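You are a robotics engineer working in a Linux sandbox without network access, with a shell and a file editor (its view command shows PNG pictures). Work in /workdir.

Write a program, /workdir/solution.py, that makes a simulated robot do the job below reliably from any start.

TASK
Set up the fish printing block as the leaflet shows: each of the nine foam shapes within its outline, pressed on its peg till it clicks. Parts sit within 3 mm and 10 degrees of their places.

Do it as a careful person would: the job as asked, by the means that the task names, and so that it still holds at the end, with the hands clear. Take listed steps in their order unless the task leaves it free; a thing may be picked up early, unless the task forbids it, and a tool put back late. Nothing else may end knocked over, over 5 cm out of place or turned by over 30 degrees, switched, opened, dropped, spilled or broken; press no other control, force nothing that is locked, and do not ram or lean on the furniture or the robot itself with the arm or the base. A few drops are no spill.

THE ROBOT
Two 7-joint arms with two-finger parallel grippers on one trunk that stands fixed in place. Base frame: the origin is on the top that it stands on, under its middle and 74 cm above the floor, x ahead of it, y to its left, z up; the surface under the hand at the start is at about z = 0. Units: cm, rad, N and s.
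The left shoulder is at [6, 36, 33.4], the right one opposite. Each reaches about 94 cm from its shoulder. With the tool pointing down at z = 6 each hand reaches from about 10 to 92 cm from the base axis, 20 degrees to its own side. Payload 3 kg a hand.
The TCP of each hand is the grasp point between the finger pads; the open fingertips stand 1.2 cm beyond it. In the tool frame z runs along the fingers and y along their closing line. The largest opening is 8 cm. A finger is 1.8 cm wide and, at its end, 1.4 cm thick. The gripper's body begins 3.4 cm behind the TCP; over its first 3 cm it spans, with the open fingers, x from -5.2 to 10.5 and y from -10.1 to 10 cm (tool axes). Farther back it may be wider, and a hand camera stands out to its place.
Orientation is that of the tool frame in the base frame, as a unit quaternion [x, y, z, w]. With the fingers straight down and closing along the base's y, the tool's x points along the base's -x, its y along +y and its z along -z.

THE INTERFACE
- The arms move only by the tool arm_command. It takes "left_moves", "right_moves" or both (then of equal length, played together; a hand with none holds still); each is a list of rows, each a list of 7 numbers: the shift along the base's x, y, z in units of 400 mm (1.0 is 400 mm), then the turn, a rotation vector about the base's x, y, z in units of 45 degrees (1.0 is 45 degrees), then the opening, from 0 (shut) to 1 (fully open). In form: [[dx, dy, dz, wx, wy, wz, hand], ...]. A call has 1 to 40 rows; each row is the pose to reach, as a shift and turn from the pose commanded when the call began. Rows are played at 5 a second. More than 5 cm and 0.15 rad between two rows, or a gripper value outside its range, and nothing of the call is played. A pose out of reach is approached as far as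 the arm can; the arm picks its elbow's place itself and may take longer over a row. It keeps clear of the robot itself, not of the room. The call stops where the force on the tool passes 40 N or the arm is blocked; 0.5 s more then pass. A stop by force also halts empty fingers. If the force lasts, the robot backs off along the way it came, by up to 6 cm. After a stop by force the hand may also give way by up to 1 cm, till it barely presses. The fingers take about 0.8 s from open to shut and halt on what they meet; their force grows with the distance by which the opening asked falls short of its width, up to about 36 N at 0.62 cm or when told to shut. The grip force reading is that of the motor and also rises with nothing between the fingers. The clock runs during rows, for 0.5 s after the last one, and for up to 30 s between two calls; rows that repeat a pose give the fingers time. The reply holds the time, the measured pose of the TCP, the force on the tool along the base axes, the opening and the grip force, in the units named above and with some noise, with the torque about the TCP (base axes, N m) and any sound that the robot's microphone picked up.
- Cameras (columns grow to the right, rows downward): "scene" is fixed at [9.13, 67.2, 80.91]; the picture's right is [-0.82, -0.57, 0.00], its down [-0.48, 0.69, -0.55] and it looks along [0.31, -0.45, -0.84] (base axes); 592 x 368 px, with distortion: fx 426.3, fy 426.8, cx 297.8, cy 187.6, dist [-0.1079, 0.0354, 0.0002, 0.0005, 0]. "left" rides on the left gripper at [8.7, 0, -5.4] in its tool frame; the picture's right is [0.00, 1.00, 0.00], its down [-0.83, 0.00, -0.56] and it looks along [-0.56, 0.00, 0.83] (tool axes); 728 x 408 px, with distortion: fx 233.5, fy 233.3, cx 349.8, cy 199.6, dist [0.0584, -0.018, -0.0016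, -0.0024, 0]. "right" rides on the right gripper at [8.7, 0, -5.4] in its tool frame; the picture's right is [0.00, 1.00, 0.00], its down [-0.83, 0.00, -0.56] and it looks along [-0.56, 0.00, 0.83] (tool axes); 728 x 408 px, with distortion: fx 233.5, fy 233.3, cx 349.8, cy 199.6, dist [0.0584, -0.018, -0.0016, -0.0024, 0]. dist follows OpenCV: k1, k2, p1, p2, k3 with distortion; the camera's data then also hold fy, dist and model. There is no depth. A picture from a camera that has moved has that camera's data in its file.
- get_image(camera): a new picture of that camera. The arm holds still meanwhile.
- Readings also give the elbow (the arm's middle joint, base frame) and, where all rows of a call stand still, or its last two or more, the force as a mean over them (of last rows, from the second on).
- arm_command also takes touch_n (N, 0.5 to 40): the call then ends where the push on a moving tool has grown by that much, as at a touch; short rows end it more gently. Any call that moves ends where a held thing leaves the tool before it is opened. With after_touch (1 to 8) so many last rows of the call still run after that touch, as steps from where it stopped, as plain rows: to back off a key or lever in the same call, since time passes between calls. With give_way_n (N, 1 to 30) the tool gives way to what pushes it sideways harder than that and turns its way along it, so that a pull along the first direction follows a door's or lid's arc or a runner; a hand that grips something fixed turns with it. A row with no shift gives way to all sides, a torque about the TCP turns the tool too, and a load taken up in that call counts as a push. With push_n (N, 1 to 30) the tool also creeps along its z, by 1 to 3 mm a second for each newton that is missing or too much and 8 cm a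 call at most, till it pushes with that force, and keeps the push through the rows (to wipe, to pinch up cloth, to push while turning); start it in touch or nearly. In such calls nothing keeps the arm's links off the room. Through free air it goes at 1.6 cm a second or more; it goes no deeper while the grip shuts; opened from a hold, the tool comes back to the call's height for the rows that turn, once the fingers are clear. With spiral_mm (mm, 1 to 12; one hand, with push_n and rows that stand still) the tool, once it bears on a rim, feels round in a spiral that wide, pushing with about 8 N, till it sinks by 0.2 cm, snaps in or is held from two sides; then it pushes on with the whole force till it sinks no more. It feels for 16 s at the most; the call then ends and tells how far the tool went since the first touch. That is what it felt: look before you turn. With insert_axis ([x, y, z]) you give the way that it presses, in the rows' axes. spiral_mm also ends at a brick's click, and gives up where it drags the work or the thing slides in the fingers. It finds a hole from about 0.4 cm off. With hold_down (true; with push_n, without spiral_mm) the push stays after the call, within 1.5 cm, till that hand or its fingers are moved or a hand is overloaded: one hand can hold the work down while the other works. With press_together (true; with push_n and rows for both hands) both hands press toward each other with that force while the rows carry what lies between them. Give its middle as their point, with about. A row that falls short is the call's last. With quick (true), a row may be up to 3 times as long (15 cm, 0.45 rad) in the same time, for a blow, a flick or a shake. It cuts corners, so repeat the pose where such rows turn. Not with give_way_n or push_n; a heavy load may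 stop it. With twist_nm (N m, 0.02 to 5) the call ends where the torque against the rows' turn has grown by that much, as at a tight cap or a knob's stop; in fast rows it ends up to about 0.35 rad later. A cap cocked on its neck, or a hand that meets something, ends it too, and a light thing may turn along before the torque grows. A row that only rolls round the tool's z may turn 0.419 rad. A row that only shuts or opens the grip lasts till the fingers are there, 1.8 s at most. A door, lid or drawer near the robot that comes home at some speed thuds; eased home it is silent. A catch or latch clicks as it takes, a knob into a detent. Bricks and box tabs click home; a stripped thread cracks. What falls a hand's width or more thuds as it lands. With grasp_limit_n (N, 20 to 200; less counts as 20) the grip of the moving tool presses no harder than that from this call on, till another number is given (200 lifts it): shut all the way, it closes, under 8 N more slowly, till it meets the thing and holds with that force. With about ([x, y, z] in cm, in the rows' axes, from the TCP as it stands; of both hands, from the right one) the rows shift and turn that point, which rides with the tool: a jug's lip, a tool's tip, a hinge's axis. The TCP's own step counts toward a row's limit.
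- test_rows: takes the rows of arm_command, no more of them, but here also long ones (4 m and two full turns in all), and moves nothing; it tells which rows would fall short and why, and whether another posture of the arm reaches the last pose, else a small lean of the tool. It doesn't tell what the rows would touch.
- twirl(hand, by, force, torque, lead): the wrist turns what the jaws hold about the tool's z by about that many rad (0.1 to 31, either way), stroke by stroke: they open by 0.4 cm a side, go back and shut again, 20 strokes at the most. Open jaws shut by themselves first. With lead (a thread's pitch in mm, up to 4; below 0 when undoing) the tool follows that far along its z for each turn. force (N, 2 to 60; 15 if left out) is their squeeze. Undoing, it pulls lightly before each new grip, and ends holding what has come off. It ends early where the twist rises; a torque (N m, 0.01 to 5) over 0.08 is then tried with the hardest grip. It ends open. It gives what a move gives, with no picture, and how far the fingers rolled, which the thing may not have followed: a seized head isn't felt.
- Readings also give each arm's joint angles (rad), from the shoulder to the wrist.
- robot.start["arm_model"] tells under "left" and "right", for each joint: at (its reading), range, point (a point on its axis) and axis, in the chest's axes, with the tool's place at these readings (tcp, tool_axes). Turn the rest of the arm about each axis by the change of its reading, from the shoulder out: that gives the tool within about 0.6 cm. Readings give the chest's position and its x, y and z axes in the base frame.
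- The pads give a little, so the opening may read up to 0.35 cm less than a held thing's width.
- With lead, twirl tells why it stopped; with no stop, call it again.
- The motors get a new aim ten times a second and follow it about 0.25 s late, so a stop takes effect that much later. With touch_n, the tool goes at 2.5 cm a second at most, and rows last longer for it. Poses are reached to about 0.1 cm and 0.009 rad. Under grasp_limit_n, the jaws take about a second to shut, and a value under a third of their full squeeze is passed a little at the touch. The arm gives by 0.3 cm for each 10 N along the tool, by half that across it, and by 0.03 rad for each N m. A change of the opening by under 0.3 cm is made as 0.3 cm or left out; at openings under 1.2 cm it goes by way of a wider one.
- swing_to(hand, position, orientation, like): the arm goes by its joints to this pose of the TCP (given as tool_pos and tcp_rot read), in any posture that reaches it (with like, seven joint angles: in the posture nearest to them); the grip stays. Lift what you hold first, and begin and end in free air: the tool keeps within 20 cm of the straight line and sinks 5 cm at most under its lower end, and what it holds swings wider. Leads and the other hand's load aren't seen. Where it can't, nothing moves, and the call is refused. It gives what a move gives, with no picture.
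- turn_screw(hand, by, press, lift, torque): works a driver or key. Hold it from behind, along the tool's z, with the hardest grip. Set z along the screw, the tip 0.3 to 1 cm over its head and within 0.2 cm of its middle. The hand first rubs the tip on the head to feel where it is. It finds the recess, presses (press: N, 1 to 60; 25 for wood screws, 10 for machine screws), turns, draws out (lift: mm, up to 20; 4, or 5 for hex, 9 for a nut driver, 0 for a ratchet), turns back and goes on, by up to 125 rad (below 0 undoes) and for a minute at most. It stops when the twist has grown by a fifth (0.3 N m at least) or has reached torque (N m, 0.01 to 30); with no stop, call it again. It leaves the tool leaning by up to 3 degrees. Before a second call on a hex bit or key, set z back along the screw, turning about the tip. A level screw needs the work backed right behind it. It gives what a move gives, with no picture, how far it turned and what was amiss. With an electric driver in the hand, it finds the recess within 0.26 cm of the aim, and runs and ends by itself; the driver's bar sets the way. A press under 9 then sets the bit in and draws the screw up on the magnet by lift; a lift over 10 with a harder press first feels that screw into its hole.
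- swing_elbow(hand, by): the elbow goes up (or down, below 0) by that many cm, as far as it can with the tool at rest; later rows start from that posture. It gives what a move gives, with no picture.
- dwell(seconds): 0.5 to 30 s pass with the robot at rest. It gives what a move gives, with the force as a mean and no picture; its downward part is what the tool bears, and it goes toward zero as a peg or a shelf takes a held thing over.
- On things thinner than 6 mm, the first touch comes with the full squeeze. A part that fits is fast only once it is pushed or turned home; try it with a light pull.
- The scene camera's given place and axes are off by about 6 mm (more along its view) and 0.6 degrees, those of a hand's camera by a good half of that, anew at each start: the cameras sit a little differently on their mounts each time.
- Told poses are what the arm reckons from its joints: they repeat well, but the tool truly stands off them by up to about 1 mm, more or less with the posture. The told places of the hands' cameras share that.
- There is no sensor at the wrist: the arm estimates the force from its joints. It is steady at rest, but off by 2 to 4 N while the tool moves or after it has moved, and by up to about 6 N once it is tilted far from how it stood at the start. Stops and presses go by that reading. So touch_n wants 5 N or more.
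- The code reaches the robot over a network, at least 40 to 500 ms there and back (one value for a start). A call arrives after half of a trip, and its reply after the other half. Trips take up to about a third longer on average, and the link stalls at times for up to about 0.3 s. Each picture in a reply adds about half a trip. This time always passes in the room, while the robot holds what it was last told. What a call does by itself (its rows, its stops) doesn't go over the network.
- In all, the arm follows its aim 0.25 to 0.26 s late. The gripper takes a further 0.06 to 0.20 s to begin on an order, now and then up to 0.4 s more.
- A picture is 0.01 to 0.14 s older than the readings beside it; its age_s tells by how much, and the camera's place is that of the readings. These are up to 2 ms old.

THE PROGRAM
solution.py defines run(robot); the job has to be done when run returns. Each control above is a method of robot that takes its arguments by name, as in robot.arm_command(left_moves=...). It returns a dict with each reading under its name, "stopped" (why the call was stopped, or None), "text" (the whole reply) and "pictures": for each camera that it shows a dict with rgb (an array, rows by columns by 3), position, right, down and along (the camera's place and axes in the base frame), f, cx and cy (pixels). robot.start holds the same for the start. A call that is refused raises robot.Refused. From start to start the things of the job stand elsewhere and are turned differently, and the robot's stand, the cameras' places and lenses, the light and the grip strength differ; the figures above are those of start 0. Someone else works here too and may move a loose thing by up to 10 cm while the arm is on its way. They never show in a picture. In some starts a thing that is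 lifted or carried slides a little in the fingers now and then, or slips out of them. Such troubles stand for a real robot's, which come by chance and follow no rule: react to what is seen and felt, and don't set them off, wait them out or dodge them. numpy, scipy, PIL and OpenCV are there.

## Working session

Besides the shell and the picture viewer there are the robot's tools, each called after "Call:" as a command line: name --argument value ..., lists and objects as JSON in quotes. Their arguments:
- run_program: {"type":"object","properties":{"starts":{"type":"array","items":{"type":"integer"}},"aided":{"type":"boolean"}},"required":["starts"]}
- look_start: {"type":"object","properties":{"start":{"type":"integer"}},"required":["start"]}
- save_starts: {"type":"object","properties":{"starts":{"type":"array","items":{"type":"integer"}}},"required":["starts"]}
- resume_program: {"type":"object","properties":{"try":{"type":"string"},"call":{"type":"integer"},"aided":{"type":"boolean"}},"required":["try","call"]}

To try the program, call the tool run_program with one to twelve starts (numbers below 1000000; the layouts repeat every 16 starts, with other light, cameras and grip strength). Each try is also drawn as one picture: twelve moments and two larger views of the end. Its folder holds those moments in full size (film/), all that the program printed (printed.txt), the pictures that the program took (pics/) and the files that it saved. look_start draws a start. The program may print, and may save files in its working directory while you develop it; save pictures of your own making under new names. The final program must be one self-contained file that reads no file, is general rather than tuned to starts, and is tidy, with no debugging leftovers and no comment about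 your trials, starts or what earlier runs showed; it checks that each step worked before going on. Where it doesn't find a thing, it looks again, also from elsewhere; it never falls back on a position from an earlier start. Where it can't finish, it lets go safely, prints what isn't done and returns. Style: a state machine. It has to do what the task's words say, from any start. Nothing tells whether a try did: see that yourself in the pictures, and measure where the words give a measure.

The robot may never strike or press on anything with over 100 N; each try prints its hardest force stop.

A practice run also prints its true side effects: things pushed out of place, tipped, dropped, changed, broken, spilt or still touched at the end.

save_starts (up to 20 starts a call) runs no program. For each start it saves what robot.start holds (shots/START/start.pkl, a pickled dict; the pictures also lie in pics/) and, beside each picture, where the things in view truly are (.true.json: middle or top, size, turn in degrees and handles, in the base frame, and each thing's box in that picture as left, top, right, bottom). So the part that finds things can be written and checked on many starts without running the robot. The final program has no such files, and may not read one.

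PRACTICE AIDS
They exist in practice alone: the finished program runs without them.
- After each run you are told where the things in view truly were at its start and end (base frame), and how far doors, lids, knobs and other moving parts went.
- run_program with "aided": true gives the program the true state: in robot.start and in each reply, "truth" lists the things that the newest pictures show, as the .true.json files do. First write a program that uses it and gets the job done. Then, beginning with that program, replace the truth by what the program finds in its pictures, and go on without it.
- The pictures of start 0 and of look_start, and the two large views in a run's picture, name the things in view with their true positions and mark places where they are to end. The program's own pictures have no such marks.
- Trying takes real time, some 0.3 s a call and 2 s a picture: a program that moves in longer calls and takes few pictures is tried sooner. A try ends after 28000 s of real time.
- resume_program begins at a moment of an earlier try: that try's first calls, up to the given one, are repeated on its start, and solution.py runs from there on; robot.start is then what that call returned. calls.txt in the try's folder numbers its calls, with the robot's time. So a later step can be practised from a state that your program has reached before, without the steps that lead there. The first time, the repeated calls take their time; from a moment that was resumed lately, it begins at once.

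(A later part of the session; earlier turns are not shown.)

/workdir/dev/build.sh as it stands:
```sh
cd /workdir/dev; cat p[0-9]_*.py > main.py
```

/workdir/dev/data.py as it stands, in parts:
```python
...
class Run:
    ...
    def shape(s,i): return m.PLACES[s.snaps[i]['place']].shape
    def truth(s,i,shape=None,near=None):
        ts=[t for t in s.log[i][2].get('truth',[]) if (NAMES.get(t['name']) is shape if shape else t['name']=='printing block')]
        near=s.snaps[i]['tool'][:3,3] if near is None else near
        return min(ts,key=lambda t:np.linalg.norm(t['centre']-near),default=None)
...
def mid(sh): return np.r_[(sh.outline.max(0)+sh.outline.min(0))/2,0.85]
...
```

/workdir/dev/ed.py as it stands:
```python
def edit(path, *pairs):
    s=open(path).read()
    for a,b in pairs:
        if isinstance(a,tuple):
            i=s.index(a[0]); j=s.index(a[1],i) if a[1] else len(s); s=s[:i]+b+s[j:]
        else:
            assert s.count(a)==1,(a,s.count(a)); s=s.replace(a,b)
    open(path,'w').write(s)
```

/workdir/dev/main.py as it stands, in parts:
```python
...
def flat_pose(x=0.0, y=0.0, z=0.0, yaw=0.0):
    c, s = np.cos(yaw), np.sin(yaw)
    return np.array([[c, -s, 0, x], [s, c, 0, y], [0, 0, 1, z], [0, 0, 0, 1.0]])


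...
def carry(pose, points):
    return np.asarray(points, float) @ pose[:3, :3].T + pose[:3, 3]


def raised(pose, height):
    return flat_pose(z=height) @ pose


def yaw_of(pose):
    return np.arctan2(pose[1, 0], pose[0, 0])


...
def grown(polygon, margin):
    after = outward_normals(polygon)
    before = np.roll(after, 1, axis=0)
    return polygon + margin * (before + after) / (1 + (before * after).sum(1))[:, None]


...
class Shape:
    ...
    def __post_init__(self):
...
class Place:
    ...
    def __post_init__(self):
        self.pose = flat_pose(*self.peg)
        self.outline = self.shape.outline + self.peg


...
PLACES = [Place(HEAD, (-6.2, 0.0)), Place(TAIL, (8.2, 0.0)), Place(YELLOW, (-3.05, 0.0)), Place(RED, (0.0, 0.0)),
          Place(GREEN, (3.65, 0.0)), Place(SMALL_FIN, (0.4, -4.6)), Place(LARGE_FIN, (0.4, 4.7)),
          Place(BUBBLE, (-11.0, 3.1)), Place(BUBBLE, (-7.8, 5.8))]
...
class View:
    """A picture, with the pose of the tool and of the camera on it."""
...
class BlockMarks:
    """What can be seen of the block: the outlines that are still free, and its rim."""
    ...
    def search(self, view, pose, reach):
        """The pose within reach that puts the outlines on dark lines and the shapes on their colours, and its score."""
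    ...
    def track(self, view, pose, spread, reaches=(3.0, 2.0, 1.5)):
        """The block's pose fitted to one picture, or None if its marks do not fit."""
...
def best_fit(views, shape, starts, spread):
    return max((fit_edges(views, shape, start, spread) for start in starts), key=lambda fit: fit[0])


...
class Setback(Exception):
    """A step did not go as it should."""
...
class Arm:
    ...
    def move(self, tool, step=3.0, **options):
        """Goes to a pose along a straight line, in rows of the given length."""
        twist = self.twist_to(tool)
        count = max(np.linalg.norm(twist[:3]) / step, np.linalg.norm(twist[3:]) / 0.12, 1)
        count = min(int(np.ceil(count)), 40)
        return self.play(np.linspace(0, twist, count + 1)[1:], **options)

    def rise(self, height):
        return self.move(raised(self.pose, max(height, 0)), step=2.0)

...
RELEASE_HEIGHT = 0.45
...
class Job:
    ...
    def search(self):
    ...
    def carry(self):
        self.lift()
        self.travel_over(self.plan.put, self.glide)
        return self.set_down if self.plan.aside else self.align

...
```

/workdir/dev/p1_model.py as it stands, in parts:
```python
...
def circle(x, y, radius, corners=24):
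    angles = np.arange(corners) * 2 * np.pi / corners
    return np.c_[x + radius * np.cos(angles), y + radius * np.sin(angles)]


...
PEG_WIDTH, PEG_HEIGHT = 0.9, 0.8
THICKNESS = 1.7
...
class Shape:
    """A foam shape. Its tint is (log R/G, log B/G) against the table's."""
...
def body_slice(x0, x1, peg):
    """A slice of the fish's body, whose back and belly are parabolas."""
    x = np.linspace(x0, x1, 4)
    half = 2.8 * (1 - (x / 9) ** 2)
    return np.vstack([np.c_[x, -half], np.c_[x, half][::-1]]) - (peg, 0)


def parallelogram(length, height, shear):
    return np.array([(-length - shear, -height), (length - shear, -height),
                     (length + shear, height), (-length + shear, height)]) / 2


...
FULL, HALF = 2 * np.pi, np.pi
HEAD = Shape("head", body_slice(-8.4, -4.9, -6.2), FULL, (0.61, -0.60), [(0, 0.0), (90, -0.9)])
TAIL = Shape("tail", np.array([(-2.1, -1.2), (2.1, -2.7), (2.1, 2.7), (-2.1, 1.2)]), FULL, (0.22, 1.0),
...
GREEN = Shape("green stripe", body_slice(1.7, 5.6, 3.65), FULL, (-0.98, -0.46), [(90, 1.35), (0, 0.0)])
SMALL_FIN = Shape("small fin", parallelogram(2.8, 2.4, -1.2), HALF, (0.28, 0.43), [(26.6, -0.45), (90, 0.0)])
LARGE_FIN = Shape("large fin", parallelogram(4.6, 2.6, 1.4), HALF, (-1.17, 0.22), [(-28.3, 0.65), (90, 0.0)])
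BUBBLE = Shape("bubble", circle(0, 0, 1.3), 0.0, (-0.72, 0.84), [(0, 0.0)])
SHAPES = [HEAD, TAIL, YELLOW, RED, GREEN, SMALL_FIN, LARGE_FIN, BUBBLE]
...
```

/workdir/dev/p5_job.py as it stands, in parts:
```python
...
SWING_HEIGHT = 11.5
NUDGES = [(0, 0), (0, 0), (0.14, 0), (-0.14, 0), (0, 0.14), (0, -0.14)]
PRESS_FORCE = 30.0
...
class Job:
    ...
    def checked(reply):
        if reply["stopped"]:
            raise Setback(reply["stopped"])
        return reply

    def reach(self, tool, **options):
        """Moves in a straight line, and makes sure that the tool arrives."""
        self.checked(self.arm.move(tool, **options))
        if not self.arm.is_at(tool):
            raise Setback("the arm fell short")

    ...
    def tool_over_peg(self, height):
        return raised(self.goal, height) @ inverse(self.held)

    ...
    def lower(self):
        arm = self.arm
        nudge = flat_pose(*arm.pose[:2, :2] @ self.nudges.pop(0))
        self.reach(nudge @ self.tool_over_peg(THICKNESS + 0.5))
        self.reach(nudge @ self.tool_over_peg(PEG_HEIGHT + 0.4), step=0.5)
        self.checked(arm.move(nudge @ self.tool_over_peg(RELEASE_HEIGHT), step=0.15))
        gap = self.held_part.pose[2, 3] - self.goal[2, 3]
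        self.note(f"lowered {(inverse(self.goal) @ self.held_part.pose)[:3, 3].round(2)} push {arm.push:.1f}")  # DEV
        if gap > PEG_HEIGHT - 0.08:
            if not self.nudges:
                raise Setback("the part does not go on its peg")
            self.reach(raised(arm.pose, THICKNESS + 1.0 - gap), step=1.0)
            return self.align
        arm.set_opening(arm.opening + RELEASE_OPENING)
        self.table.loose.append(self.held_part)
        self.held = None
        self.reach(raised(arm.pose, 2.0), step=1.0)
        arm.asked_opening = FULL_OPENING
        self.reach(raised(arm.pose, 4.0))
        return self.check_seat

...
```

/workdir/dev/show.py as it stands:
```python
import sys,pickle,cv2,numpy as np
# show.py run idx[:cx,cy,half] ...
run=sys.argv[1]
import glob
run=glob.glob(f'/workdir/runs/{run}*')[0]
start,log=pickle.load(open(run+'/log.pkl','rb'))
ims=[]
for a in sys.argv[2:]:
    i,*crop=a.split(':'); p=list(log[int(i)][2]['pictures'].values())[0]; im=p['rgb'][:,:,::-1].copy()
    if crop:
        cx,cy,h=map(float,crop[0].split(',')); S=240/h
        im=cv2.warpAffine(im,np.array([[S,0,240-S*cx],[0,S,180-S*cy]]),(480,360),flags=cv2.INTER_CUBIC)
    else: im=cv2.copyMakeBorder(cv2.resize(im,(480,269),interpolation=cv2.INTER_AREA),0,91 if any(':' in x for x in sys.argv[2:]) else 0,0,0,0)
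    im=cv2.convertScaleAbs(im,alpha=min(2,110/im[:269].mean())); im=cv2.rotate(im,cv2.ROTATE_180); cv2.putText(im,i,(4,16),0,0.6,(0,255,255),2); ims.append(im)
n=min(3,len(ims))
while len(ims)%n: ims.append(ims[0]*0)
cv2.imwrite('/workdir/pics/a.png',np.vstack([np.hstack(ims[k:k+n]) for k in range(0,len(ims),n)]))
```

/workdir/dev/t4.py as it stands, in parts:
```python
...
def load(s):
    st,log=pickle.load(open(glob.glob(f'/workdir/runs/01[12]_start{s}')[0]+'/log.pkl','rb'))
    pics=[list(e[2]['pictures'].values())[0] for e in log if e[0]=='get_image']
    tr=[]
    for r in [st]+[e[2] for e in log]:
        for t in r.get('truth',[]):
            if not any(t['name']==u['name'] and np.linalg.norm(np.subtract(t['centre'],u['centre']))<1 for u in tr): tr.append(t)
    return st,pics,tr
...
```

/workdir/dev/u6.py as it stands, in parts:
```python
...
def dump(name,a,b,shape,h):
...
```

```bash
cd /workdir/runs; tail -42 019_start34/notes.txt | cut -c1-200; grep mount 019_start34/notes.txt; cd ../dev; cat > v2.py <<'EOF'
from data import *
import sys
R=Run(sys.argv[1])
for i in range(int(sys.argv[2]),int(sys.argv[3])+1):
    n,k,r=R.log[i]
    if isinstance(r,str): print(i,'REFUSED',k); continue
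    h=k.get('hand') or k.get('camera') or ('left' if 'left_moves' in k else 'right')
    print(i,n[:5],h[0],len(k.get(h+'_moves',[])),r['t'],r[h+'_tool_pos'],'F',r[h+'_ft_force'],'op',r[h+'_opening'],'q',np.array(r[h+'_joint angles']), (r['stopped'] or '')[:90], r.get('heard',''))
EOF
python v2.py 019_start34 146 149;  python v2.py 019_start34 292 312; cat u6.py
```

```text
 521.0 s  block moved [ 0.   -0.01 -0.  ]
 521.0 s  lower
 526.4 s  lowered [ 0.17 -0.05  0.88] push 12.9
 527.6 s  Setback in lower: the arm fell short
 527.6 s  recover
 527.6 s  lay_aside
 527.6 s  carry
 534.2 s  set_down
 537.5 s  let_go
 540.8 s  choose
 540.8 s  bubble: right aside False at [44.1 24.   0.1] grip 0.0 leans -0.00 -0.00
 540.8 s  approach
   pic 320
 550.5 s  lying: sure True share 0.85 socket 0.00
 550.5 s  grasp
 556.9 s  carry
 560.3 s  align
   pic 326
 560.3 s  held: share 0.74 [0.01 0.01 0.05] [ 0.2  0.3 -0. ]
 560.3 s  block moved [ 0.01  0.04 -0.05]
 560.3 s  lower
 565.4 s  lowered [-0.04  0.06  0.8 ] push 9.5
 566.7 s  align
   pic 331
 566.7 s  held: share 0.65 [ 0.   -0.   -0.01] [ 0.1 -0.2 -0. ]
 566.7 s  block moved [ 0.02 -0.02 -0.03]
 566.7 s  lower
 572.0 s  lowered [0.03 0.08 0.5 ] push 1.3
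 576.1 s  check_seat
   pic 338
 576.1 s  block moved [-0.15  0.01 -0.08]
 576.1 s  seat: 1.00
 576.1 s  press
   345 arm_c r t 586.3 [43.51, 9.63, 5.55] F [-5.4, -6.5, 18.0] op 0.0 27.2 {'heard': 'snap'}
 586.3 s  pressed: snap push 18.0 height 0.07
 589.5 s  choose
 589.5 s  inspect
   pic 350
 595.1 s  block moved [ 0.17 -0.05  0.1 ]
 595.1 s  1.00 1.00 1.00 1.00 1.00 1.00 1.00 1.00 1.00
 595.1 s  finish
 600.4 s  All nine shapes are pressed home.
  34.9 s  mount [ 0.02 -0.1  -0.56] level 0.10 misfit 0.27 views 4
  56.9 s  mount [ 0.    0.33 -0.34] level 0.14 misfit 0.50 views 4
from data import *
def dump(name,a,b,shape,h):
    r=Run(name); print(name)
    for i in range(a,b):
        n,k,x=r.log[i]
        if isinstance(x,str): print(i,x); continue
        ts=[(t['centre'],t['yaw'],t['tilt']) for t in x.get('truth',[]) if NAMES.get(t['name']) is shape]
        if n=='get_image': print(i,'pic',ts); continue
        print(i,n,x['t'],x[h+'_tool_pos'],x[h+'_ft_force'],x[h+'_opening'],x['stopped'],x.get('heard'),ts)
    return r
if __name__=='__main__':
    dump('017_start8',238,251,m.BUBBLE,'left')Traceback (most recent call last):
  File "/workdir/dev/v2.py", line 8, in <module>
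    print(i,n[:5],h[0],len(k.get(h+'_moves',[])),r['t'],r[h+'_tool_pos'],'F',r[h+'_ft_force'],'op',r[h+'_opening'],'q',np.array(r[h+'_joint angles']), (r['stopped'] or '')[:90], r.get('heard',''))
                                                 ~^^^^^
KeyError: 't'
Traceback (most recent call last):
  File "/workdir/dev/v2.py", line 8, in <module>
    print(i,n[:5],h[0],len(k.get(h+'_moves',[])),r['t'],r[h+'_tool_pos'],'F',r[h+'_ft_force'],'op',r[h+'_opening'],'q',np.array(r[h+'_joint angles']), (r['stopped'] or '')[:90], r.get('heard',''))
                                                 ~^^^^^
KeyError: 't'
```

```bash
cd /workdir/dev; cat > v2.py <<'EOF'
from data import *
import sys
R=Run(sys.argv[1])
for i in range(int(sys.argv[2]),int(sys.argv[3])+1):
    n,k,r=R.log[i]
    if isinstance(r,str): print(i,'REFUSED',k); continue
    if n=='get_image':
        S=R.snaps[i]; sh=R.shape(i) if S['place'] is not None else None; t=R.truth(i,sh) if sh else None; b=R.truth(i)
        print(i,'pic',S['state'],t and (t['centre'],t['yaw'],t['tilt']),'block',b and (b['centre'],b['yaw']),'est',S['block'][:3,3],np.degrees(m.yaw_of(S['block'])).round(1)); continue
    h=k.get('hand') or ('left' if 'left_moves' in k else 'right')
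    print(i,n[:5],h[0],len(k.get(h+'_moves',[])),r['t'],r[h+'_tool_pos'],'F',r[h+'_ft_force'],'op',r[h+'_opening'],'q',np.array(r[h+'_joint angles']), (r['stopped'] or '')[:90], r.get('heard',''))
EOF
python v2.py 019_start34 146 149;  python v2.py 019_start34 292 312; python show.py 019_start34 146 292 297 326 331 338
```

```text
146 pic align ([38.4, -2.6, 6.5], -85.0, 0) block ([38.2, 1.3, 1.7], -86.0) est [38.17  1.27  2.7 ] -86.3
147 arm_c l 1 257.7 [38.27, -0.71, 6.59] F [-0.4, -0.5, -2.1] op 5.28 q [ 0.3   0.41  0.48  2.41 -0.46  0.4  -0.35]  
148 arm_c l 3 259.2 [38.35, -0.79, 5.61] F [-0.7, 1.0, 1.7] op 5.28 q [ 0.34  0.43  0.44  2.4  -0.49  0.39 -0.32]  
149 arm_c l 6 261.4 [38.4, -0.82, 5.01] F [1.4, -1.9, 2.5] op 5.28 q [ 0.35  0.45  0.43  2.39 -0.5   0.38 -0.31] stopped in row 6 (left hand): the force on the tool passed its limit at 40 N (the readings 
292 pic align ([43.5, 9.4, 5.7], -27.0, 1) block ([38.2, 1.3, 1.7], -86.0) est [38.26  1.3   2.65] -86.2
293 arm_c l 1 503.4 [43.61, 9.49, 6.48] F [0.3, 1.2, -0.3] op 2.52 q [ 0.18  0.33  0.37  2.51 -0.36  0.34 -0.45]  
294 arm_c l 3 504.9 [43.52, 9.41, 5.43] F [-0.1, 0.6, -2.2] op 2.52 q [ 0.2   0.36  0.34  2.5  -0.39  0.31 -0.42]  
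295 arm_c l 5 506.8 [43.54, 9.47, 4.97] F [-3.6, 1.5, 8.6] op 2.52 q [ 0.2   0.38  0.34  2.5  -0.39  0.31 -0.43]  
296 arm_c l 2 508.1 [43.45, 9.47, 6.68] F [0.9, 0.3, -0.8] op 2.52 q [ 0.16  0.33  0.39  2.51 -0.34  0.35 -0.46]  
297 pic align ([43.4, 9.4, 5.8], -27.0, 1) block ([38.2, 1.3, 1.7], -86.0) est [38.22  1.32  2.68] -86.3
298 arm_c l 1 509.9 [43.54, 9.51, 6.37] F [0.6, 0.0, -0.1] op 2.52 q [ 0.19  0.33  0.36  2.52 -0.38  0.31 -0.43]  
299 arm_c l 3 511.4 [43.54, 9.57, 5.35] F [-1.5, -0.6, 1.2] op 2.52 q [ 0.21  0.36  0.33  2.51 -0.41  0.29 -0.41]  
300 arm_c l 5 513.3 [43.55, 9.54, 4.96] F [-3.6, 4.4, 12.3] op 2.52 q [ 0.22  0.38  0.33  2.5  -0.41  0.3  -0.41]  
301 arm_c l 2 514.6 [43.51, 9.48, 6.52] F [2.4, -0.2, 0.9] op 2.52 q [ 0.18  0.33  0.37  2.52 -0.37  0.33 -0.44]  
302 pic align ([43.5, 9.4, 5.7], -27.0, 1) block ([38.2, 1.3, 1.7], -86.0) est [38.25  1.28  2.65] -86.3
303 arm_c l 1 516.3 [43.63, 9.29, 6.38] F [1.1, 0.7, 1.0] op 2.52 q [ 0.18  0.34  0.38  2.51 -0.36  0.33 -0.45]  
304 arm_c l 2 517.6 [43.56, 9.37, 5.42] F [1.6, 0.8, -0.2] op 2.52 q [ 0.21  0.36  0.34  2.5  -0.4   0.31 -0.41]  
305 arm_c l 6 519.7 [43.59, 9.24, 5.06] F [-0.7, 4.0, 9.7] op 2.52 q [ 0.21  0.38  0.34  2.49 -0.4   0.31 -0.41]  
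306 arm_c l 2 521.0 [43.52, 9.26, 6.5] F [1.0, 1.2, 0.0] op 2.52 q [ 0.18  0.34  0.38  2.51 -0.36  0.34 -0.44]  
307 pic align ([43.5, 9.2, 5.7], -27.0, 0) block ([38.2, 1.3, 1.7], -86.0) est [38.25  1.3   2.66] -86.3
308 arm_c l 1 522.8 [43.69, 9.47, 6.4] F [0.4, -0.1, 1.7] op 2.52 q [ 0.17  0.34  0.37  2.51 -0.36  0.32 -0.45]  
309 arm_c l 3 524.3 [43.72, 9.48, 5.43] F [-0.1, -0.7, 1.6] op 2.52 q [ 0.18  0.37  0.36  2.5  -0.38  0.3  -0.44]  
310 arm_c l 6 526.4 [43.73, 9.42, 5.08] F [-2.3, 2.2, 12.9] op 2.52 q [ 0.19  0.38  0.35  2.5  -0.39  0.3  -0.43]  
311 arm_c l 2 527.6 [43.71, 9.46, 6.4] F [2.5, -0.3, -0.9] op 2.52 q [ 0.16  0.34  0.39  2.51 -0.35  0.33 -0.46]  
312 arm_c l 1 529.5 [43.69, 9.45, 7.2] F [-0.6, 1.4, 2.6] op 2.52 q [ 0.14  0.32  0.41  2.52 -0.32  0.34 -0.48]  
```

View /workdir/pics/a.png

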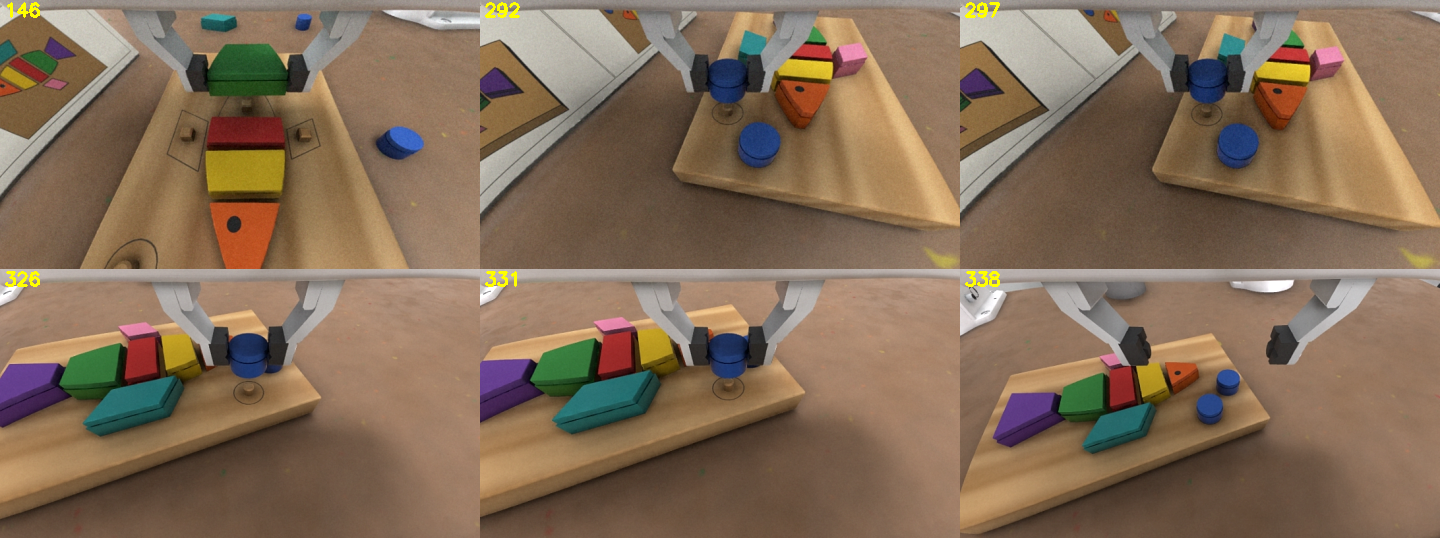

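```bash
cd /workdir/dev; cat > v3.py <<'EOF'
import glob,re,collections,numpy as np,sys
st=collections.defaultdict(list)
for f in sorted(glob.glob('/workdir/runs/01[67]*/printed.txt')+glob.glob('/workdir/runs/0*/notes.txt')):
    if len(sys.argv)>1 and f.split('/')[3]<sys.argv[1]: continue
    name=None; seq=[]
    for l in open(f):
        g=re.search(r's  ([a-z ]+): (left|right) aside',l)
        if g: name=g[1]; seq=[]; st[name].append((f.split('/')[3],g[2],seq))
        g=re.search(r'lowered \[(.*)\] push (.*)',l)
        if g: seq.append([*map(float,g[1].split()),float(g[2])])
for k,v in st.items():
    v=[x for x in v if x[2]]
    print(k,len(v),collections.Counter(len(x[2]) for x in v))
    for x in v:
        if len(x[2])>1: print('    ',x)
ok=np.array([s for v in st.values() for x in v for s in x[2] if s[2]<0.72])
print(np.percentile(ok[:,2],[0,5,50,95,100]),np.percentile(ok[:,3],[0,5,50,95,100]),ok[:,:2].std(0),np.abs(ok[:,:2]).max(0))
EOF
python v3.py
```

```text
head 19 Counter({1: 18, 2: 1})
     ('017_start10', 'left', [[0.03, -0.09, 0.73, 7.4], [0.06, -0.1, 0.64, 4.4]])
tail 20 Counter({1: 20})
yellow stripe 19 Counter({1: 19})
red stripe 19 Counter({1: 19})
green stripe 19 Counter({1: 19})
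small fin 19 Counter({1: 16, 2: 3})
     ('017_start8', 'left', [[0.0, -0.01, 0.74, 8.6], [0.02, -0.06, 0.66, 6.3]])
     ('019_start34', 'right', [[0.02, 0.03, 0.75, 9.6], [-0.03, -0.03, 0.48, 3.1]])
     ('019_start39', 'right', [[-0.02, -0.02, 0.74, 8.6], [0.03, -0.03, 0.7, 7.4]])
large fin 19 Counter({1: 19})
bubble 39 Counter({1: 23, 2: 8, 3: 5, 5: 2, 6: 1})
     ('016_start4', 'left', [[0.03, -0.01, 0.76, 7.3], [-0.01, -0.04, 0.43, 0.4]])
     ('017_start15', 'left', [[-0.02, -0.01, 0.76, 8.5], [-0.03, -0.02, 0.46, -0.4]])
     ('017_start7', 'left', [[0.01, 0.01, 0.8, 9.0], [-0.0, -0.03, 0.79, 7.2], [-0.03, 0.13, 0.55, 0.3]])
     ('017_start8', 'left', [[-0.01, 0.02, 0.75, 5.9], [0.03, 0.03, 0.71, 7.5]])
     ('019_start34', 'left', [[0.06, 0.02, 0.83, 11.0], [0.02, 0.01, 0.73, 8.6], [0.03, 0.16, 0.79, 12.3], [0.0, -0.2, 0.85, 9.7], [0.17, -0.05, 0.88, 12.9]])
     ('019_start34', 'right', [[-0.04, 0.06, 0.8, 9.5], [0.03, 0.08, 0.5, 1.3]])
     ('019_start36', 'left', [[-0.04, -0.08, 0.89, 9.3], [-0.06, -0.02, 0.81, 9.3], [0.01, 0.08, 0.54, 0.5]])
     ('019_start36', 'left', [[0.03, 0.03, 0.77, 8.9], [0.02, 0.02, 0.8, 9.0], [0.06, 0.1, 0.77, 7.2], [0.09, -0.16, 0.9, 13.7], [0.14, 0.04, 0.87, 10.4], [-0.05, 0.07, 0.47, 1.3]])
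     ('019_start39', 'left', [[0.05, 0.01, 0.81, 9.6], [0.0, -0.02, 0.8, 8.4], [0.05, -0.07, 0.77, 6.8], [0.05, 0.22, 0.86, 10.6], [-0.05, -0.08, 0.43, 1.3]])
     ('019_start39', 'left', [[0.02, 0.01, 0.86, 10.7], [-0.01, -0.01, 0.76, 6.4], [-0.03, 0.09, 0.48, -0.1]])
     ('019_start40', 'left', [[0.06, 0.03, 0.78, 3.7], [-0.01, 0.05, 0.41, -0.6]])
     ('019_start43', 'left', [[0.03, 0.02, 0.74, 6.7], [-0.05, -0.02, 0.82, 7.2], [0.03, -0.13, 0.4, 0.6]])
     ('019_start44', 'left', [[0.0, -0.05, 0.8, 6.1], [0.0, -0.07, 0.49, 1.8]])
     ('019_start45', 'right', [[-0.01, -0.03, 0.78, 8.3], [0.03, 0.0, 0.69, 3.4]])
     ('019_start45', 'left', [[0.06, 0.02, 0.79, 12.6], [0.01, -0.03, 0.74, 8.4], [-0.01, 0.11, 0.51, 1.1]])
     ('019_start46', 'left', [[0.04, -0.03, 0.74, 7.0], [0.03, -0.03, 0.72, 8.7]])
[0.35  0.4   0.5   0.685 0.71 ] [-2.1  -0.8   1.4   6.95  9.  ] [0.03205308 0.04052298] [0.1  0.13]
```

```bash
cd /workdir/dev; cat > mkalign.py <<'EOF'
from data import *
items=[]
for d in sorted(glob.glob('/workdir/runs/01[679]*/log.pkl')+glob.glob('/workdir/runs/0[2-9]*/log.pkl')):
    R=Run(d.split('/')[3])
    pics=[i for i in R.snaps if 'truth' in R.log[i][2]]
    for i in pics:
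        S=R.snaps[i]
        if S['state']!='align': continue
        sh=R.shape(i); t=R.truth(i,sh); b=R.truth(i)
        if t is None or b is None: continue
        peg=m.carry(S['block']@m.PLACES[S['place']].pose,mid(sh))
        fin=[R.truth(j,sh,peg) for j in pics if j>i and S['place'] in R.snaps[j]['covered']]
        fin=[f for f in fin if f and np.linalg.norm(f['centre']-peg)<0.6]
        if not fin: continue
        items.append(dict(run=R.name,i=i,S=S,pic=R.log[i][2]['pictures'][S['side']],part=t,block=b,fin=fin[0]))
pickle.dump(items,open('align.pkl','wb')); print(len(items))
EOF
python mkalign.py; cat > ba2.py <<'EOF'
from data import *
items=pickle.load(open('align.pkl','rb'))
def ev(x):
    S=x['S']; pl=m.PLACES[S['place']]; sh=pl.shape; v=m.View(x['pic'],S['tool'],S['mount'],S['tint'])
    p0=S['tool']@S['held']
    share,pose=m.best_fit([v],sh,[m.raised(p0,-s) for s in (0,.3,.6)],m.FREE)
    marks=m.BlockMarks([m.PLACES[k] for k in S['covered']]); B=marks.track(v,S['block'],m.BLOCK_DRIFT)
    if B is None: return None
    B=m.flat_pose(*B[:3,3],m.yaw_of(B))
    Rt=S['tool'][:3,:3].T
    if sh.period==m.HALF or not sh.period: c=np.r_[0,0,.85]
    else: c=mid(sh)
    eh=Rt@(m.carry(pose,c)-x['part']['centre']); ep=Rt@(m.carry(B@pl.pose,c)-x['fin']['centre'])
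    return np.r_[eh,ep,eh-ep,share]
if __name__=='__main__':
    import collections
    g=collections.defaultdict(list)
    for x in items:
        e=ev(x)
        if e is not None and abs(e[6:8]).max()<0.6: g[m.PLACES[x['S']['place']].shape.name].append(e); x['e']=e
    np.set_printoptions(precision=3)
    for k,v in g.items():
        v=np.array(v); print('%-14s'%k,len(v),'held',v[:,:3].mean(0),v[:,:3].std(0),'peg',v[:,3:6].mean(0),v[:,3:6].std(0),'rel',v[:,6:9].mean(0),v[:,6:9].std(0))
    if len(sys.argv)>1:
        for x in items:
            if x['S']['place']>=7 and 'e' in x: print(x['run'],x['i'],x['S']['side'],x['S']['place'],x['e'].round(2))
EOF
python ba2.py 1
```

```text
237
head           24 held [ 0.056 -0.043 -0.031] [0.04  0.121 0.069] peg [-0.003  0.003  0.007] [0.042 0.048 0.042] rel [ 0.059 -0.047 -0.038] [0.049 0.111 0.047]
tail           26 held [-0.012  0.004 -0.003] [0.04  0.045 0.077] peg [-0.007 -0.017  0.003] [0.045 0.044 0.062] rel [-0.005  0.021 -0.006] [0.054 0.044 0.042]
yellow stripe  21 held [-0.007  0.018 -0.017] [0.045 0.044 0.041] peg [-0.002  0.016 -0.004] [0.038 0.036 0.043] rel [-0.005  0.002 -0.014] [0.061 0.045 0.037]
red stripe     21 held [-0.025  0.004 -0.006] [0.056 0.041 0.056] peg [ 0.001 -0.005 -0.004] [0.047 0.031 0.041] rel [-0.026  0.01  -0.002] [0.048 0.034 0.029]
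green stripe   21 held [ 0.011  0.03  -0.031] [0.033 0.049 0.068] peg [-0.006  0.026 -0.006] [0.04  0.046 0.051] rel [ 0.016  0.004 -0.025] [0.041 0.056 0.041]
small fin      28 held [ 0.039  0.025 -0.047] [0.044 0.056 0.062] peg [-0.014  0.027  0.034] [0.044 0.044 0.044] rel [ 0.052 -0.001 -0.08 ] [0.051 0.043 0.039]
large fin      22 held [ 0.033  0.008 -0.036] [0.045 0.042 0.045] peg [0.006 0.006 0.017] [0.043 0.041 0.034] rel [ 0.027  0.001 -0.053] [0.033 0.039 0.027]
bubble         74 held [ 0.06   0.013 -0.07 ] [0.043 0.046 0.06 ] peg [-0.012  0.011  0.025] [0.047 0.038 0.055] rel [ 0.072  0.002 -0.095] [0.05  0.042 0.049]
016_start4 259 left 7 [ 0.09  0.03 -0.01  0.05 -0.04  0.08  0.04  0.07 -0.09  0.56]
016_start4 264 left 7 [ 0.1  -0.04 -0.05  0.06 -0.04  0.08  0.05 -0.   -0.12  0.54]
016_start4 301 left 8 [-0.   -0.02 -0.05 -0.    0.02  0.05 -0.   -0.04 -0.1   0.64]
016_start5 254 left 7 [ 0.02  0.02 -0.02 -0.    0.04  0.04  0.02 -0.02 -0.06  0.78]
016_start5 256 left 7 [ 0.04  0.06 -0.04 -0.02  0.09  0.04  0.06 -0.03 -0.08  0.77]
016_start5 281 right 8 [ 0.03  0.01 -0.19 -0.03 -0.01 -0.04  0.06  0.02 -0.16  0.69]
016_start5 283 right 8 [-0.02  0.01 -0.13 -0.   -0.01 -0.1  -0.01  0.03 -0.02  0.71]
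017_start10 295 left 7 [ 0.02 -0.01 -0.05 -0.08  0.02 -0.03  0.1  -0.03 -0.02  0.68]
017_start10 330 right 8 [ 0.02 -0.05 -0.01 -0.08  0.04  0.06  0.1  -0.09 -0.07  0.75]
017_start15 266 left 7 [ 0.04 -0.02 -0.05  0.04 -0.01 -0.01  0.   -0.01 -0.05  0.66]
017_start15 290 left 8 [ 0.12 -0.06 -0.19 -0.   -0.03 -0.01  0.12 -0.03 -0.18  0.72]
017_start15 295 left 8 [ 0.15 -0.04 -0.08  0.04  0.01  0.04  0.11 -0.05 -0.12  0.73]
017_start6 355 left 7 [ 0.02  0.04  0.04 -0.05  0.02 -0.06  0.07  0.02  0.09  0.68]
017_start6 378 left 8 [ 0.07 -0.04  0.01  0.02  0.05  0.03  0.06 -0.09 -0.01  0.66]
017_start7 277 left 7 [ 0.05 -0.   -0.14 -0.01 -0.01  0.02  0.06  0.   -0.16  0.68]
017_start7 282 left 7 [ 0.14 -0.04 -0.17 -0.01  0.01  0.    0.14 -0.05 -0.17  0.65]
017_start7 287 left 7 [ 0.07 -0.03 -0.06 -0.02  0.02  0.03  0.1  -0.05 -0.09  0.66]
017_start7 329 left 8 [ 0.14 -0.03 -0.1   0.06 -0.01 -0.02  0.09 -0.02 -0.08  0.72]
017_start8 258 left 7 [ 0.12  0.15 -0.06 -0.03  0.14  0.    0.15  0.01 -0.06  0.6 ]
017_start8 263 left 7 [ 0.11  0.1  -0.12 -0.03  0.13 -0.01  0.14 -0.03 -0.11  0.69]
017_start8 290 right 8 [ 0.08  0.09 -0.13  0.05 -0.01 -0.09  0.03  0.1  -0.04  0.79]
017_start9 241 left 7 [ 0.04 -0.08  0.01 -0.08 -0.03  0.1   0.11 -0.05 -0.09  0.73]
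017_start9 279 left 8 [ 0.07  0.03 -0.02  0.04 -0.02  0.06  0.03  0.06 -0.08  0.66]
019_start34 262 left 7 [ 0.06 -0.   -0.13 -0.   -0.01 -0.08  0.07  0.   -0.05  0.75]
019_start34 287 left 8 [ 0.06  0.08 -0.12 -0.04  0.03  0.    0.1   0.05 -0.13  0.73]
019_start34 292 left 8 [ 0.06  0.01 -0.11 -0.03  0.01 -0.03  0.09  0.   -0.07  0.72]
019_start34 297 left 8 [ 0.11  0.05 -0.21 -0.07  0.02  0.    0.18  0.02 -0.21  0.61]
019_start34 302 left 8 [ 0.09  0.04 -0.12 -0.05  0.03 -0.01  0.14  0.01 -0.11  0.73]
019_start34 307 left 8 [ 0.09  0.03 -0.11 -0.06  0.02 -0.01  0.15  0.01 -0.1   0.7 ]
019_start34 326 right 8 [ 0.06  0.03 -0.16 -0.06 -0.   -0.03  0.11  0.03 -0.13  0.74]
019_start34 331 right 8 [ 0.06  0.04 -0.18 -0.07  0.03 -0.01  0.13  0.02 -0.18  0.65]
019_start35 217 left 7 [ 0.13 -0.   -0.06  0.05 -0.02  0.    0.08  0.02 -0.07  0.63]
019_start35 245 left 8 [ 0.1   0.01 -0.02 -0.02  0.    0.08  0.12  0.   -0.1   0.69]
019_start35 247 left 8 [ 0.05  0.08 -0.09  0.    0.03  0.02  0.04  0.05 -0.11  0.72]
019_start36 281 left 7 [ 0.04  0.04 -0.01 -0.07 -0.01  0.07  0.11  0.05 -0.08  0.66]
019_start36 286 left 7 [ 0.07 -0.02 -0.07 -0.03 -0.05  0.03  0.1   0.02 -0.1   0.62]
019_start36 291 left 7 [ 0.11 -0.02 -0.03 -0.03 -0.03  0.02  0.14  0.   -0.05  0.63]
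019_start36 328 left 8 [ 0.1  -0.05 -0.09  0.   -0.04  0.05  0.1  -0.01 -0.13  0.71]
019_start36 333 left 8 [ 0.02 -0.03 -0.04 -0.   -0.02  0.05  0.02 -0.01 -0.1   0.74]
019_start36 338 left 8 [ 0.02 -0.01 -0.1   0.02 -0.02  0.05  0.01  0.01 -0.15  0.76]
019_start36 343 left 8 [ 0.05  0.06 -0.1   0.    0.01  0.08  0.04  0.06 -0.18  0.75]
019_start36 348 left 8 [ 0.04 -0.04 -0.06  0.   -0.03  0.06  0.04 -0.01 -0.13  0.78]
019_start36 353 left 8 [ 0.04  0.04 -0.07 -0.01 -0.01  0.06  0.05  0.04 -0.13  0.75]
019_start37 324 left 7 [ 0.   -0.05 -0.17 -0.1  -0.03 -0.04  0.1  -0.02 -0.14  0.75]
019_start37 361 right 8 [ 0.05 -0.01 -0.08  0.1   0.05 -0.05 -0.04 -0.05 -0.02  0.69]
019_start38 270 left 7 [ 0.06 -0.02 -0.04  0.01  0.02  0.03  0.06 -0.04 -0.06  0.65]
019_start38 293 left 8 [ 0.08  0.04 -0.1  -0.09  0.03 -0.    0.16  0.01 -0.1   0.66]
019_start39 246 left 7 [ 0.08  0.08  0.01 -0.04  0.03  0.08  0.12  0.05 -0.07  0.67]
019_start39 251 left 7 [ 0.08  0.01 -0.01 -0.02  0.01  0.09  0.1  -0.01 -0.1   0.63]
019_start39 256 left 7 [ 0.07  0.07 -0.04 -0.02  0.04  0.09  0.1   0.03 -0.14  0.65]
019_start39 261 left 7 [ 0.06  0.07  0.01 -0.02  0.03  0.1   0.08  0.04 -0.09  0.67]
019_start39 266 left 7 [ 0.05  0.03  0.01 -0.03  0.04  0.11  0.07 -0.01 -0.11  0.65]
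019_start39 308 left 8 [ 0.06  0.06 -0.03 -0.05  0.02  0.13  0.11  0.03 -0.15  0.72]
019_start39 313 left 8 [ 0.04  0.05 -0.02 -0.02  0.02  0.11  0.06  0.04 -0.13  0.67]
019_start39 318 left 8 [ 0.01  0.03  0.05 -0.05  0.04  0.13  0.07 -0.01 -0.09  0.67]
019_start40 247 left 7 [ 0.04  0.07 -0.06  0.02 -0.04  0.07  0.01  0.11 -0.13  0.71]
019_start40 252 left 7 [ 0.11  0.06 -0.1   0.03 -0.02  0.02  0.07  0.09 -0.13  0.7 ]
019_start40 279 right 8 [ 0.12 -0.06 -0.09  0.16 -0.03 -0.05 -0.03 -0.03 -0.04  0.69]
019_start43 273 left 7 [ 0.07  0.03 -0.15 -0.06  0.05 -0.05  0.13 -0.02 -0.09  0.57]
019_start43 297 left 8 [ 0.11  0.03 -0.13  0.03  0.02 -0.06  0.08  0.01 -0.07  0.69]
019_start43 302 left 8 [ 0.11 -0.06 -0.14  0.02 -0.02 -0.04  0.09 -0.05 -0.1   0.64]
019_start43 307 left 8 [ 0.05  0.03 -0.16 -0.01  0.02 -0.07  0.06  0.02 -0.09  0.67]
019_start44 222 left 7 [ 0.06 -0.07 -0.03  0.1  -0.01 -0.   -0.03 -0.06 -0.03  0.61]
019_start44 259 left 8 [ 0.06  0.01 -0.04 -0.07 -0.01  0.08  0.13  0.02 -0.13  0.66]
019_start44 264 left 8 [ 0.07  0.04 -0.06 -0.04 -0.02  0.06  0.11  0.06 -0.12  0.66]
019_start45 255 right 7 [ 0.08  0.06 -0.03  0.05  0.08  0.07  0.04 -0.03 -0.09  0.68]
019_start45 257 right 7 [ 0.03  0.04 -0.01  0.01  0.09  0.04  0.02 -0.05 -0.05  0.65]
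019_start45 262 right 7 [ 0.07  0.02 -0.01  0.03  0.08  0.01  0.04 -0.06 -0.02  0.63]
019_start45 289 left 8 [-0.05  0.01 -0.03 -0.05 -0.01  0.1  -0.    0.02 -0.13  0.75]
019_start45 294 left 8 [-0.03  0.07 -0.07 -0.04  0.01  0.06  0.01  0.05 -0.13  0.76]
019_start45 299 left 8 [-0.05  0.03 -0.08 -0.03  0.01  0.05 -0.02  0.02 -0.14  0.75]
019_start46 229 left 7 [ 0.02 -0.03  0.04 -0.04  0.04  0.07  0.06 -0.07 -0.03  0.72]
019_start46 234 left 7 [-0.04 -0.04 -0.07 -0.07  0.03  0.05  0.03 -0.07 -0.12  0.65]
019_start46 257 left 8 [ 0.04 -0.03 -0.03 -0.   -0.09 -0.02  0.04  0.06 -0.    0.61]
```

```bash
cd /workdir/dev; cat > v4.py <<'EOF'
from data import *
rows=[]
for d in sorted(glob.glob('/workdir/runs/01[679]*/log.pkl')):
    s,l=pickle.load(open(d,'rb'))
    for i,(n,k,r) in enumerate(l):
        if n!='arm_command' or isinstance(r,str): continue
        h='left' if 'left_moves' in k else 'right'
        hard='limit at 40' in (r['stopped'] or '')
        if r.get('heard')=='snap' or hard:
            p=l[i-1][2]
            rows.append((r[h+'_joint angles'][5],hard))
            if hard: print(d[14:25],i,h,len(k[h+'_moves']),np.array(r[h+'_joint angles']),p[h+'_ft_force'],p[h+'_tool_pos'][2],r[h+'_tool_pos'][2],r.get('heard'),r[h+'_opening'])
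rows=np.array(rows)
for a,b in ((-1,0.3),(.3,.4),(.4,.5),(.5,.6),(.6,.8),(.8,3)):
    k=(rows[:,0]>=a)&(rows[:,0]<b); print(a,b,k.sum(),rows[k,1].sum())
EOF
python v4.py
cat > v5.py <<'EOF'
from ba2 import *
import collections
np.set_printoptions(precision=3)
for sh in m.SHAPES:
    its=[x for x in items if m.PLACES[x['S']['place']].shape is sh][:40]; o=sh.outline.copy()
    for g in (0.006,0.012):
        sh.outline=m.grown(o,g); sh.__post_init__()
        v=np.array([e for e in map(ev,its) if e is not None and abs(e[6:8]).max()<.6]); print('%-14s'%sh.name,g,len(v),'held',v[:,:3].mean(0),'rel',v[:,6:9].mean(0),v[:,6:9].std(0),v[:,9].mean().round(2))
    sh.outline=o; sh.__post_init__()
EOF
python v5.py
```

```text
016_start4/ 220 right 1 [ 0.8   0.24  0.28  2.72 -0.32  0.21 -1.71] [-1.7, -5.3, 19.6] 5.62 5.54 snap 0.0
016_start5/ 267 left 1 [ 0.72  0.13  0.42  2.94 -0.56  0.1  -1.71] [-2.5, 3.3, 12.0] 5.65 5.56 snap 0.0
017_start6/ 54 left 1 [ 0.6   0.26  0.26  2.68 -0.3   0.22 -1.84] [-3.0, 4.1, 11.6] 5.63 5.53 snap 0.0
017_start6/ 367 left 1 [-0.57  0.61  1.11  2.65 -1.26  0.57 -0.61] [-2.6, 2.7, 10.5] 5.64 5.53 snap 0.0
019_start34 149 left 6 [ 0.35  0.45  0.43  2.39 -0.5   0.38 -0.31] [-0.7, 1.0, 1.7] 5.61 5.01 None 5.28
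019_start37 69 right 1 [ 0.27  0.5   0.83  2.49 -0.92  0.46 -0.29] [-3.4, -4.4, 15.6] 5.62 5.55 snap 0.01
019_start38 306 left 1 [ 0.13  0.34  0.54  2.6  -0.6   0.3  -2.8 ] [-4.5, 3.7, 16.3] 5.63 5.53 snap 0.0
019_start43 63 right 2 [ 1.09  0.29 -0.25  2.67  0.36  0.2   0.48] [1.3, 0.5, -0.9] 4.64 4.65 None 4.05
019_start43 174 right 1 [-0.35  0.29  0.77  2.75 -0.87  0.27 -0.33] [-2.0, -1.5, 13.1] 5.64 5.57 snap 0.07
019_start45 216 left 1 [-0.05  0.3   0.87  2.79 -1.    0.28  1.58] [2.0, 3.4, 13.7] 5.63 5.56 snap 0.0
-1 0.3 73 6.0
0.3 0.4 54 2.0
0.4 0.5 29 1.0
0.5 0.6 12 1.0
0.6 0.8 5 0.0
0.8 3 0 0.0
head           0.006 24 held [ 0.031 -0.043 -0.014] rel [ 0.034 -0.046 -0.021] [0.053 0.11  0.052] 0.83
head           0.012 24 held [ 0.014 -0.043 -0.003] rel [ 0.018 -0.047 -0.011] [0.046 0.111 0.043] 0.83
tail           0.006 26 held [-0.032  0.003  0.012] rel [-0.025  0.02   0.009] [0.055 0.044 0.041] 0.9
tail           0.012 26 held [-0.051 -0.001  0.025] rel [-0.044  0.016  0.022] [0.056 0.053 0.041] 0.89
yellow stripe  0.006 21 held [-0.027  0.018 -0.004] rel [-0.025  0.002 -0.   ] [0.063 0.045 0.038] 0.85
yellow stripe  0.012 21 held [-0.046  0.018  0.008] rel [-0.044  0.002  0.012] [0.065 0.045 0.037] 0.85
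red stripe     0.006 21 held [-0.045  0.005  0.008] rel [-0.046  0.01   0.011] [0.047 0.035 0.029] 0.77
red stripe     0.012 21 held [-0.066  0.005  0.022] rel [-0.067  0.01   0.025] [0.048 0.035 0.029] 0.77
green stripe   0.006 21 held [-0.008  0.03  -0.018] rel [-0.002  0.004 -0.012] [0.043 0.056 0.041] 0.86
green stripe   0.012 21 held [-0.024  0.03  -0.007] rel [-0.019  0.005 -0.   ] [0.042 0.056 0.041] 0.87
small fin      0.006 28 held [ 0.011  0.025 -0.027] rel [ 0.024 -0.001 -0.061] [0.051 0.043 0.039] 0.88
small fin      0.012 28 held [-0.016  0.025 -0.008] rel [-0.003 -0.001 -0.042] [0.05  0.043 0.039] 0.88
large fin      0.006 22 held [ 0.011  0.007 -0.021] rel [ 0.005  0.001 -0.038] [0.033 0.039 0.028] 0.92
large fin      0.012 22 held [-0.011  0.007 -0.006] rel [-0.017  0.001 -0.023] [0.033 0.039 0.028] 0.92
bubble         0.006 40 held [ 0.047  0.009 -0.067] rel [ 0.061  0.    -0.078] [0.048 0.038 0.055] 0.69
bubble         0.012 40 held [ 0.024  0.009 -0.051] rel [ 0.038  0.001 -0.062] [0.048 0.038 0.055] 0.69
```

```bash
cd /workdir/dev; cat > /tmp/e.py <<'EOF'
from ed import edit
edit('p1_model.py',
('Shape("head", body_slice(-8.4, -4.9, -6.2), FULL','Shape("head", grown(body_slice(-8.4, -4.9, -6.2), 0.01), FULL'),
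("parallelogram(2.8, 2.4, -1.2)","parallelogram(2.825, 2.425, -1.21)"),
("parallelogram(4.6, 2.6, 1.4)","parallelogram(4.62, 2.62, 1.41)"),
("circle(0, 0, 1.3), 0.0","circle(0, 0, 1.32), 0.0"))
edit('p5_job.py',
("NUDGES = [(0, 0), (0, 0), (0.14, 0), (-0.14, 0), (0, 0.14), (0, -0.14)]","NUDGES = [(0, 0), (0, 0), *circle(0, 0, 0.11, 6)[[0, 3, 1, 4, 2, 5]]]"),
("""        self.checked(arm.move(nudge @ self.tool_over_peg(RELEASE_HEIGHT), step=0.15))
""","""        stopped = arm.move(nudge @ self.tool_over_peg(RELEASE_HEIGHT), step=0.15)["stopped"]
"""),
("""        if gap > PEG_HEIGHT - 0.08:
            if not self.nudges:
                raise Setback("the part does not go on its peg")
            self.reach(raised(arm.pose, THICKNESS + 1.0 - gap), step=1.0)
""","""        if stopped or gap > PEG_HEIGHT - 0.08:
            if not self.nudges:
                raise Setback("the part does not go on its peg")
            self.checked(arm.rise(THICKNESS + 1.3 - gap))
"""))
EOF
PYTHONPATH=. python /tmp/e.py; sh build.sh; python ba2.py; cd ../runs; for r in 36 39 37; do grep -B9 -A3 "fingers shut" 019_start$r/notes.txt | cut -c1-170; echo; done; grep -B14 -A8 "slid too far" 019_start43/notes.txt | cut -c1-170
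```

```text
head           24 held [ 0.015 -0.042 -0.003] [0.04  0.12  0.071] peg [-0.015  0.005  0.015] [0.041 0.05  0.043] rel [ 0.03  -0.047 -0.019] [0.05  0.112 0.048]
tail           26 held [-0.012  0.004 -0.003] [0.04  0.045 0.077] peg [-0.007 -0.017  0.007] [0.045 0.044 0.062] rel [-0.005  0.021 -0.009] [0.054 0.045 0.041]
yellow stripe  21 held [-0.007  0.018 -0.017] [0.045 0.044 0.041] peg [-0.005  0.018  0.003] [0.038 0.035 0.043] rel [-0.003 -0.    -0.021] [0.061 0.044 0.04 ]
red stripe     21 held [-0.025  0.004 -0.006] [0.056 0.041 0.056] peg [-0.007 -0.003  0.007] [0.048 0.031 0.041] rel [-0.017  0.007 -0.013] [0.048 0.034 0.028]
green stripe   21 held [ 0.011  0.03  -0.031] [0.033 0.049 0.068] peg [-0.019  0.026  0.004] [0.041 0.046 0.05 ] rel [ 0.029  0.004 -0.035] [0.044 0.057 0.041]
small fin      28 held [-0.017  0.026 -0.008] [0.042 0.058 0.063] peg [-0.011  0.029  0.051] [0.051 0.044 0.046] rel [-0.006 -0.003 -0.059] [0.057 0.043 0.037]
large fin      22 held [-0.002  0.007 -0.012] [0.044 0.042 0.045] peg [0.013 0.01  0.029] [0.051 0.042 0.033] rel [-0.015 -0.002 -0.041] [0.048 0.04  0.027]
bubble         74 held [-0.013  0.014 -0.02 ] [0.044 0.046 0.06 ] peg [-0.05   0.01   0.053] [0.046 0.037 0.052] rel [ 0.037  0.004 -0.072] [0.051 0.043 0.048]
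 186.9 s  press
   142 arm_c r t 194.7 [27.68, 0.46, 5.51] F [-2.9, -6.9, 19.9] op 0.0 21.6 {'heard': 'snap'}
 194.7 s  pressed: snap push 19.9 height -0.06
 197.3 s  choose
 197.3 s  red stripe: right aside True at [ 49.  -40.6   0. ] grip 0.5 leans -0.00 -0.00
 197.3 s  approach
   pic 147
 202.4 s  lying: sure True share 0.90 socket 0.00
 202.4 s  grasp
 207.1 s  Setback in grasp: the fingers shut to 0.0 cm, not 2.4
 207.1 s  recover
   pic 153
 210.9 s  locate

 185.9 s  press
   134 arm_c l t 192.3 [25.28, 2.12, 5.5] F [-4.9, 3.0, 17.4] op 0.0 24.3 {'heard': 'snap'}
 192.3 s  pressed: snap push 17.4 height -0.03
 194.8 s  choose
 194.8 s  green stripe: right aside False at [40.7 22.8  0. ] grip 0.0 leans -0.00 -0.00
 194.8 s  approach
   pic 141
 205.9 s  lying: sure True share 0.92 socket 0.00
 205.9 s  grasp
 211.2 s  Setback in grasp: the fingers shut to 0.0 cm, not 5.4
 211.2 s  recover
   pic 147
 215.0 s  locate

 453.2 s  press
   287 arm_c r t 463.4 [22.99, 13.66, 5.53] F [-4.5, -8.9, 22.0] op 0.0 28.2 {'heard': 'snap'}
 463.4 s  pressed: snap push 22.0 height 0.03
 466.4 s  choose
 466.4 s  bubble: left aside False at [ 22.2 -17.2   0.1] grip 0.0 leans -0.00 -0.00
 466.4 s  approach
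   pic 295
 479.4 s  lying: sure True share 0.88 socket 0.00
 479.4 s  grasp
 485.0 s  Setback in grasp: the fingers shut to 0.0 cm, not 2.6
 485.0 s  recover
   pic 301
 489.1 s  locate

 164.7 s  press
   107 arm_c l t 176.0 [35.7, -22.95, 5.53] F [-5.5, 11.8, 23.4] op 0.0 25.1 {'heard': 'snap'}
 176.0 s  pressed: snap push 23.4 height -0.10
 178.9 s  choose
 178.9 s  yellow stripe: right aside False at [26.  25.1  0. ] grip 0.0 leans -0.00 -0.00
 178.9 s  approach
   REFUSED swing_to it found no way there; nothing moved
   pic 116
 191.0 s  lying: sure True share 1.00 socket 0.00
 191.0 s  grasp
 197.6 s  carry
 203.6 s  align
   pic 122
 203.6 s  held: share 0.94 [-0.49  0.19 -0.91] [ 2.8 -2.1 -4.9]
 203.6 s  Setback in align: the part has slid too far in the fingers
 203.6 s  recover
 203.6 s  lay_aside
 203.6 s  carry
 208.3 s  set_down
 211.4 s  let_go
 215.3 s  choose
 215.3 s  yellow stripe: right aside False at [37.  22.1  0. ] grip 0.0 leans 0.00 -0.00
 215.3 s  approach
```

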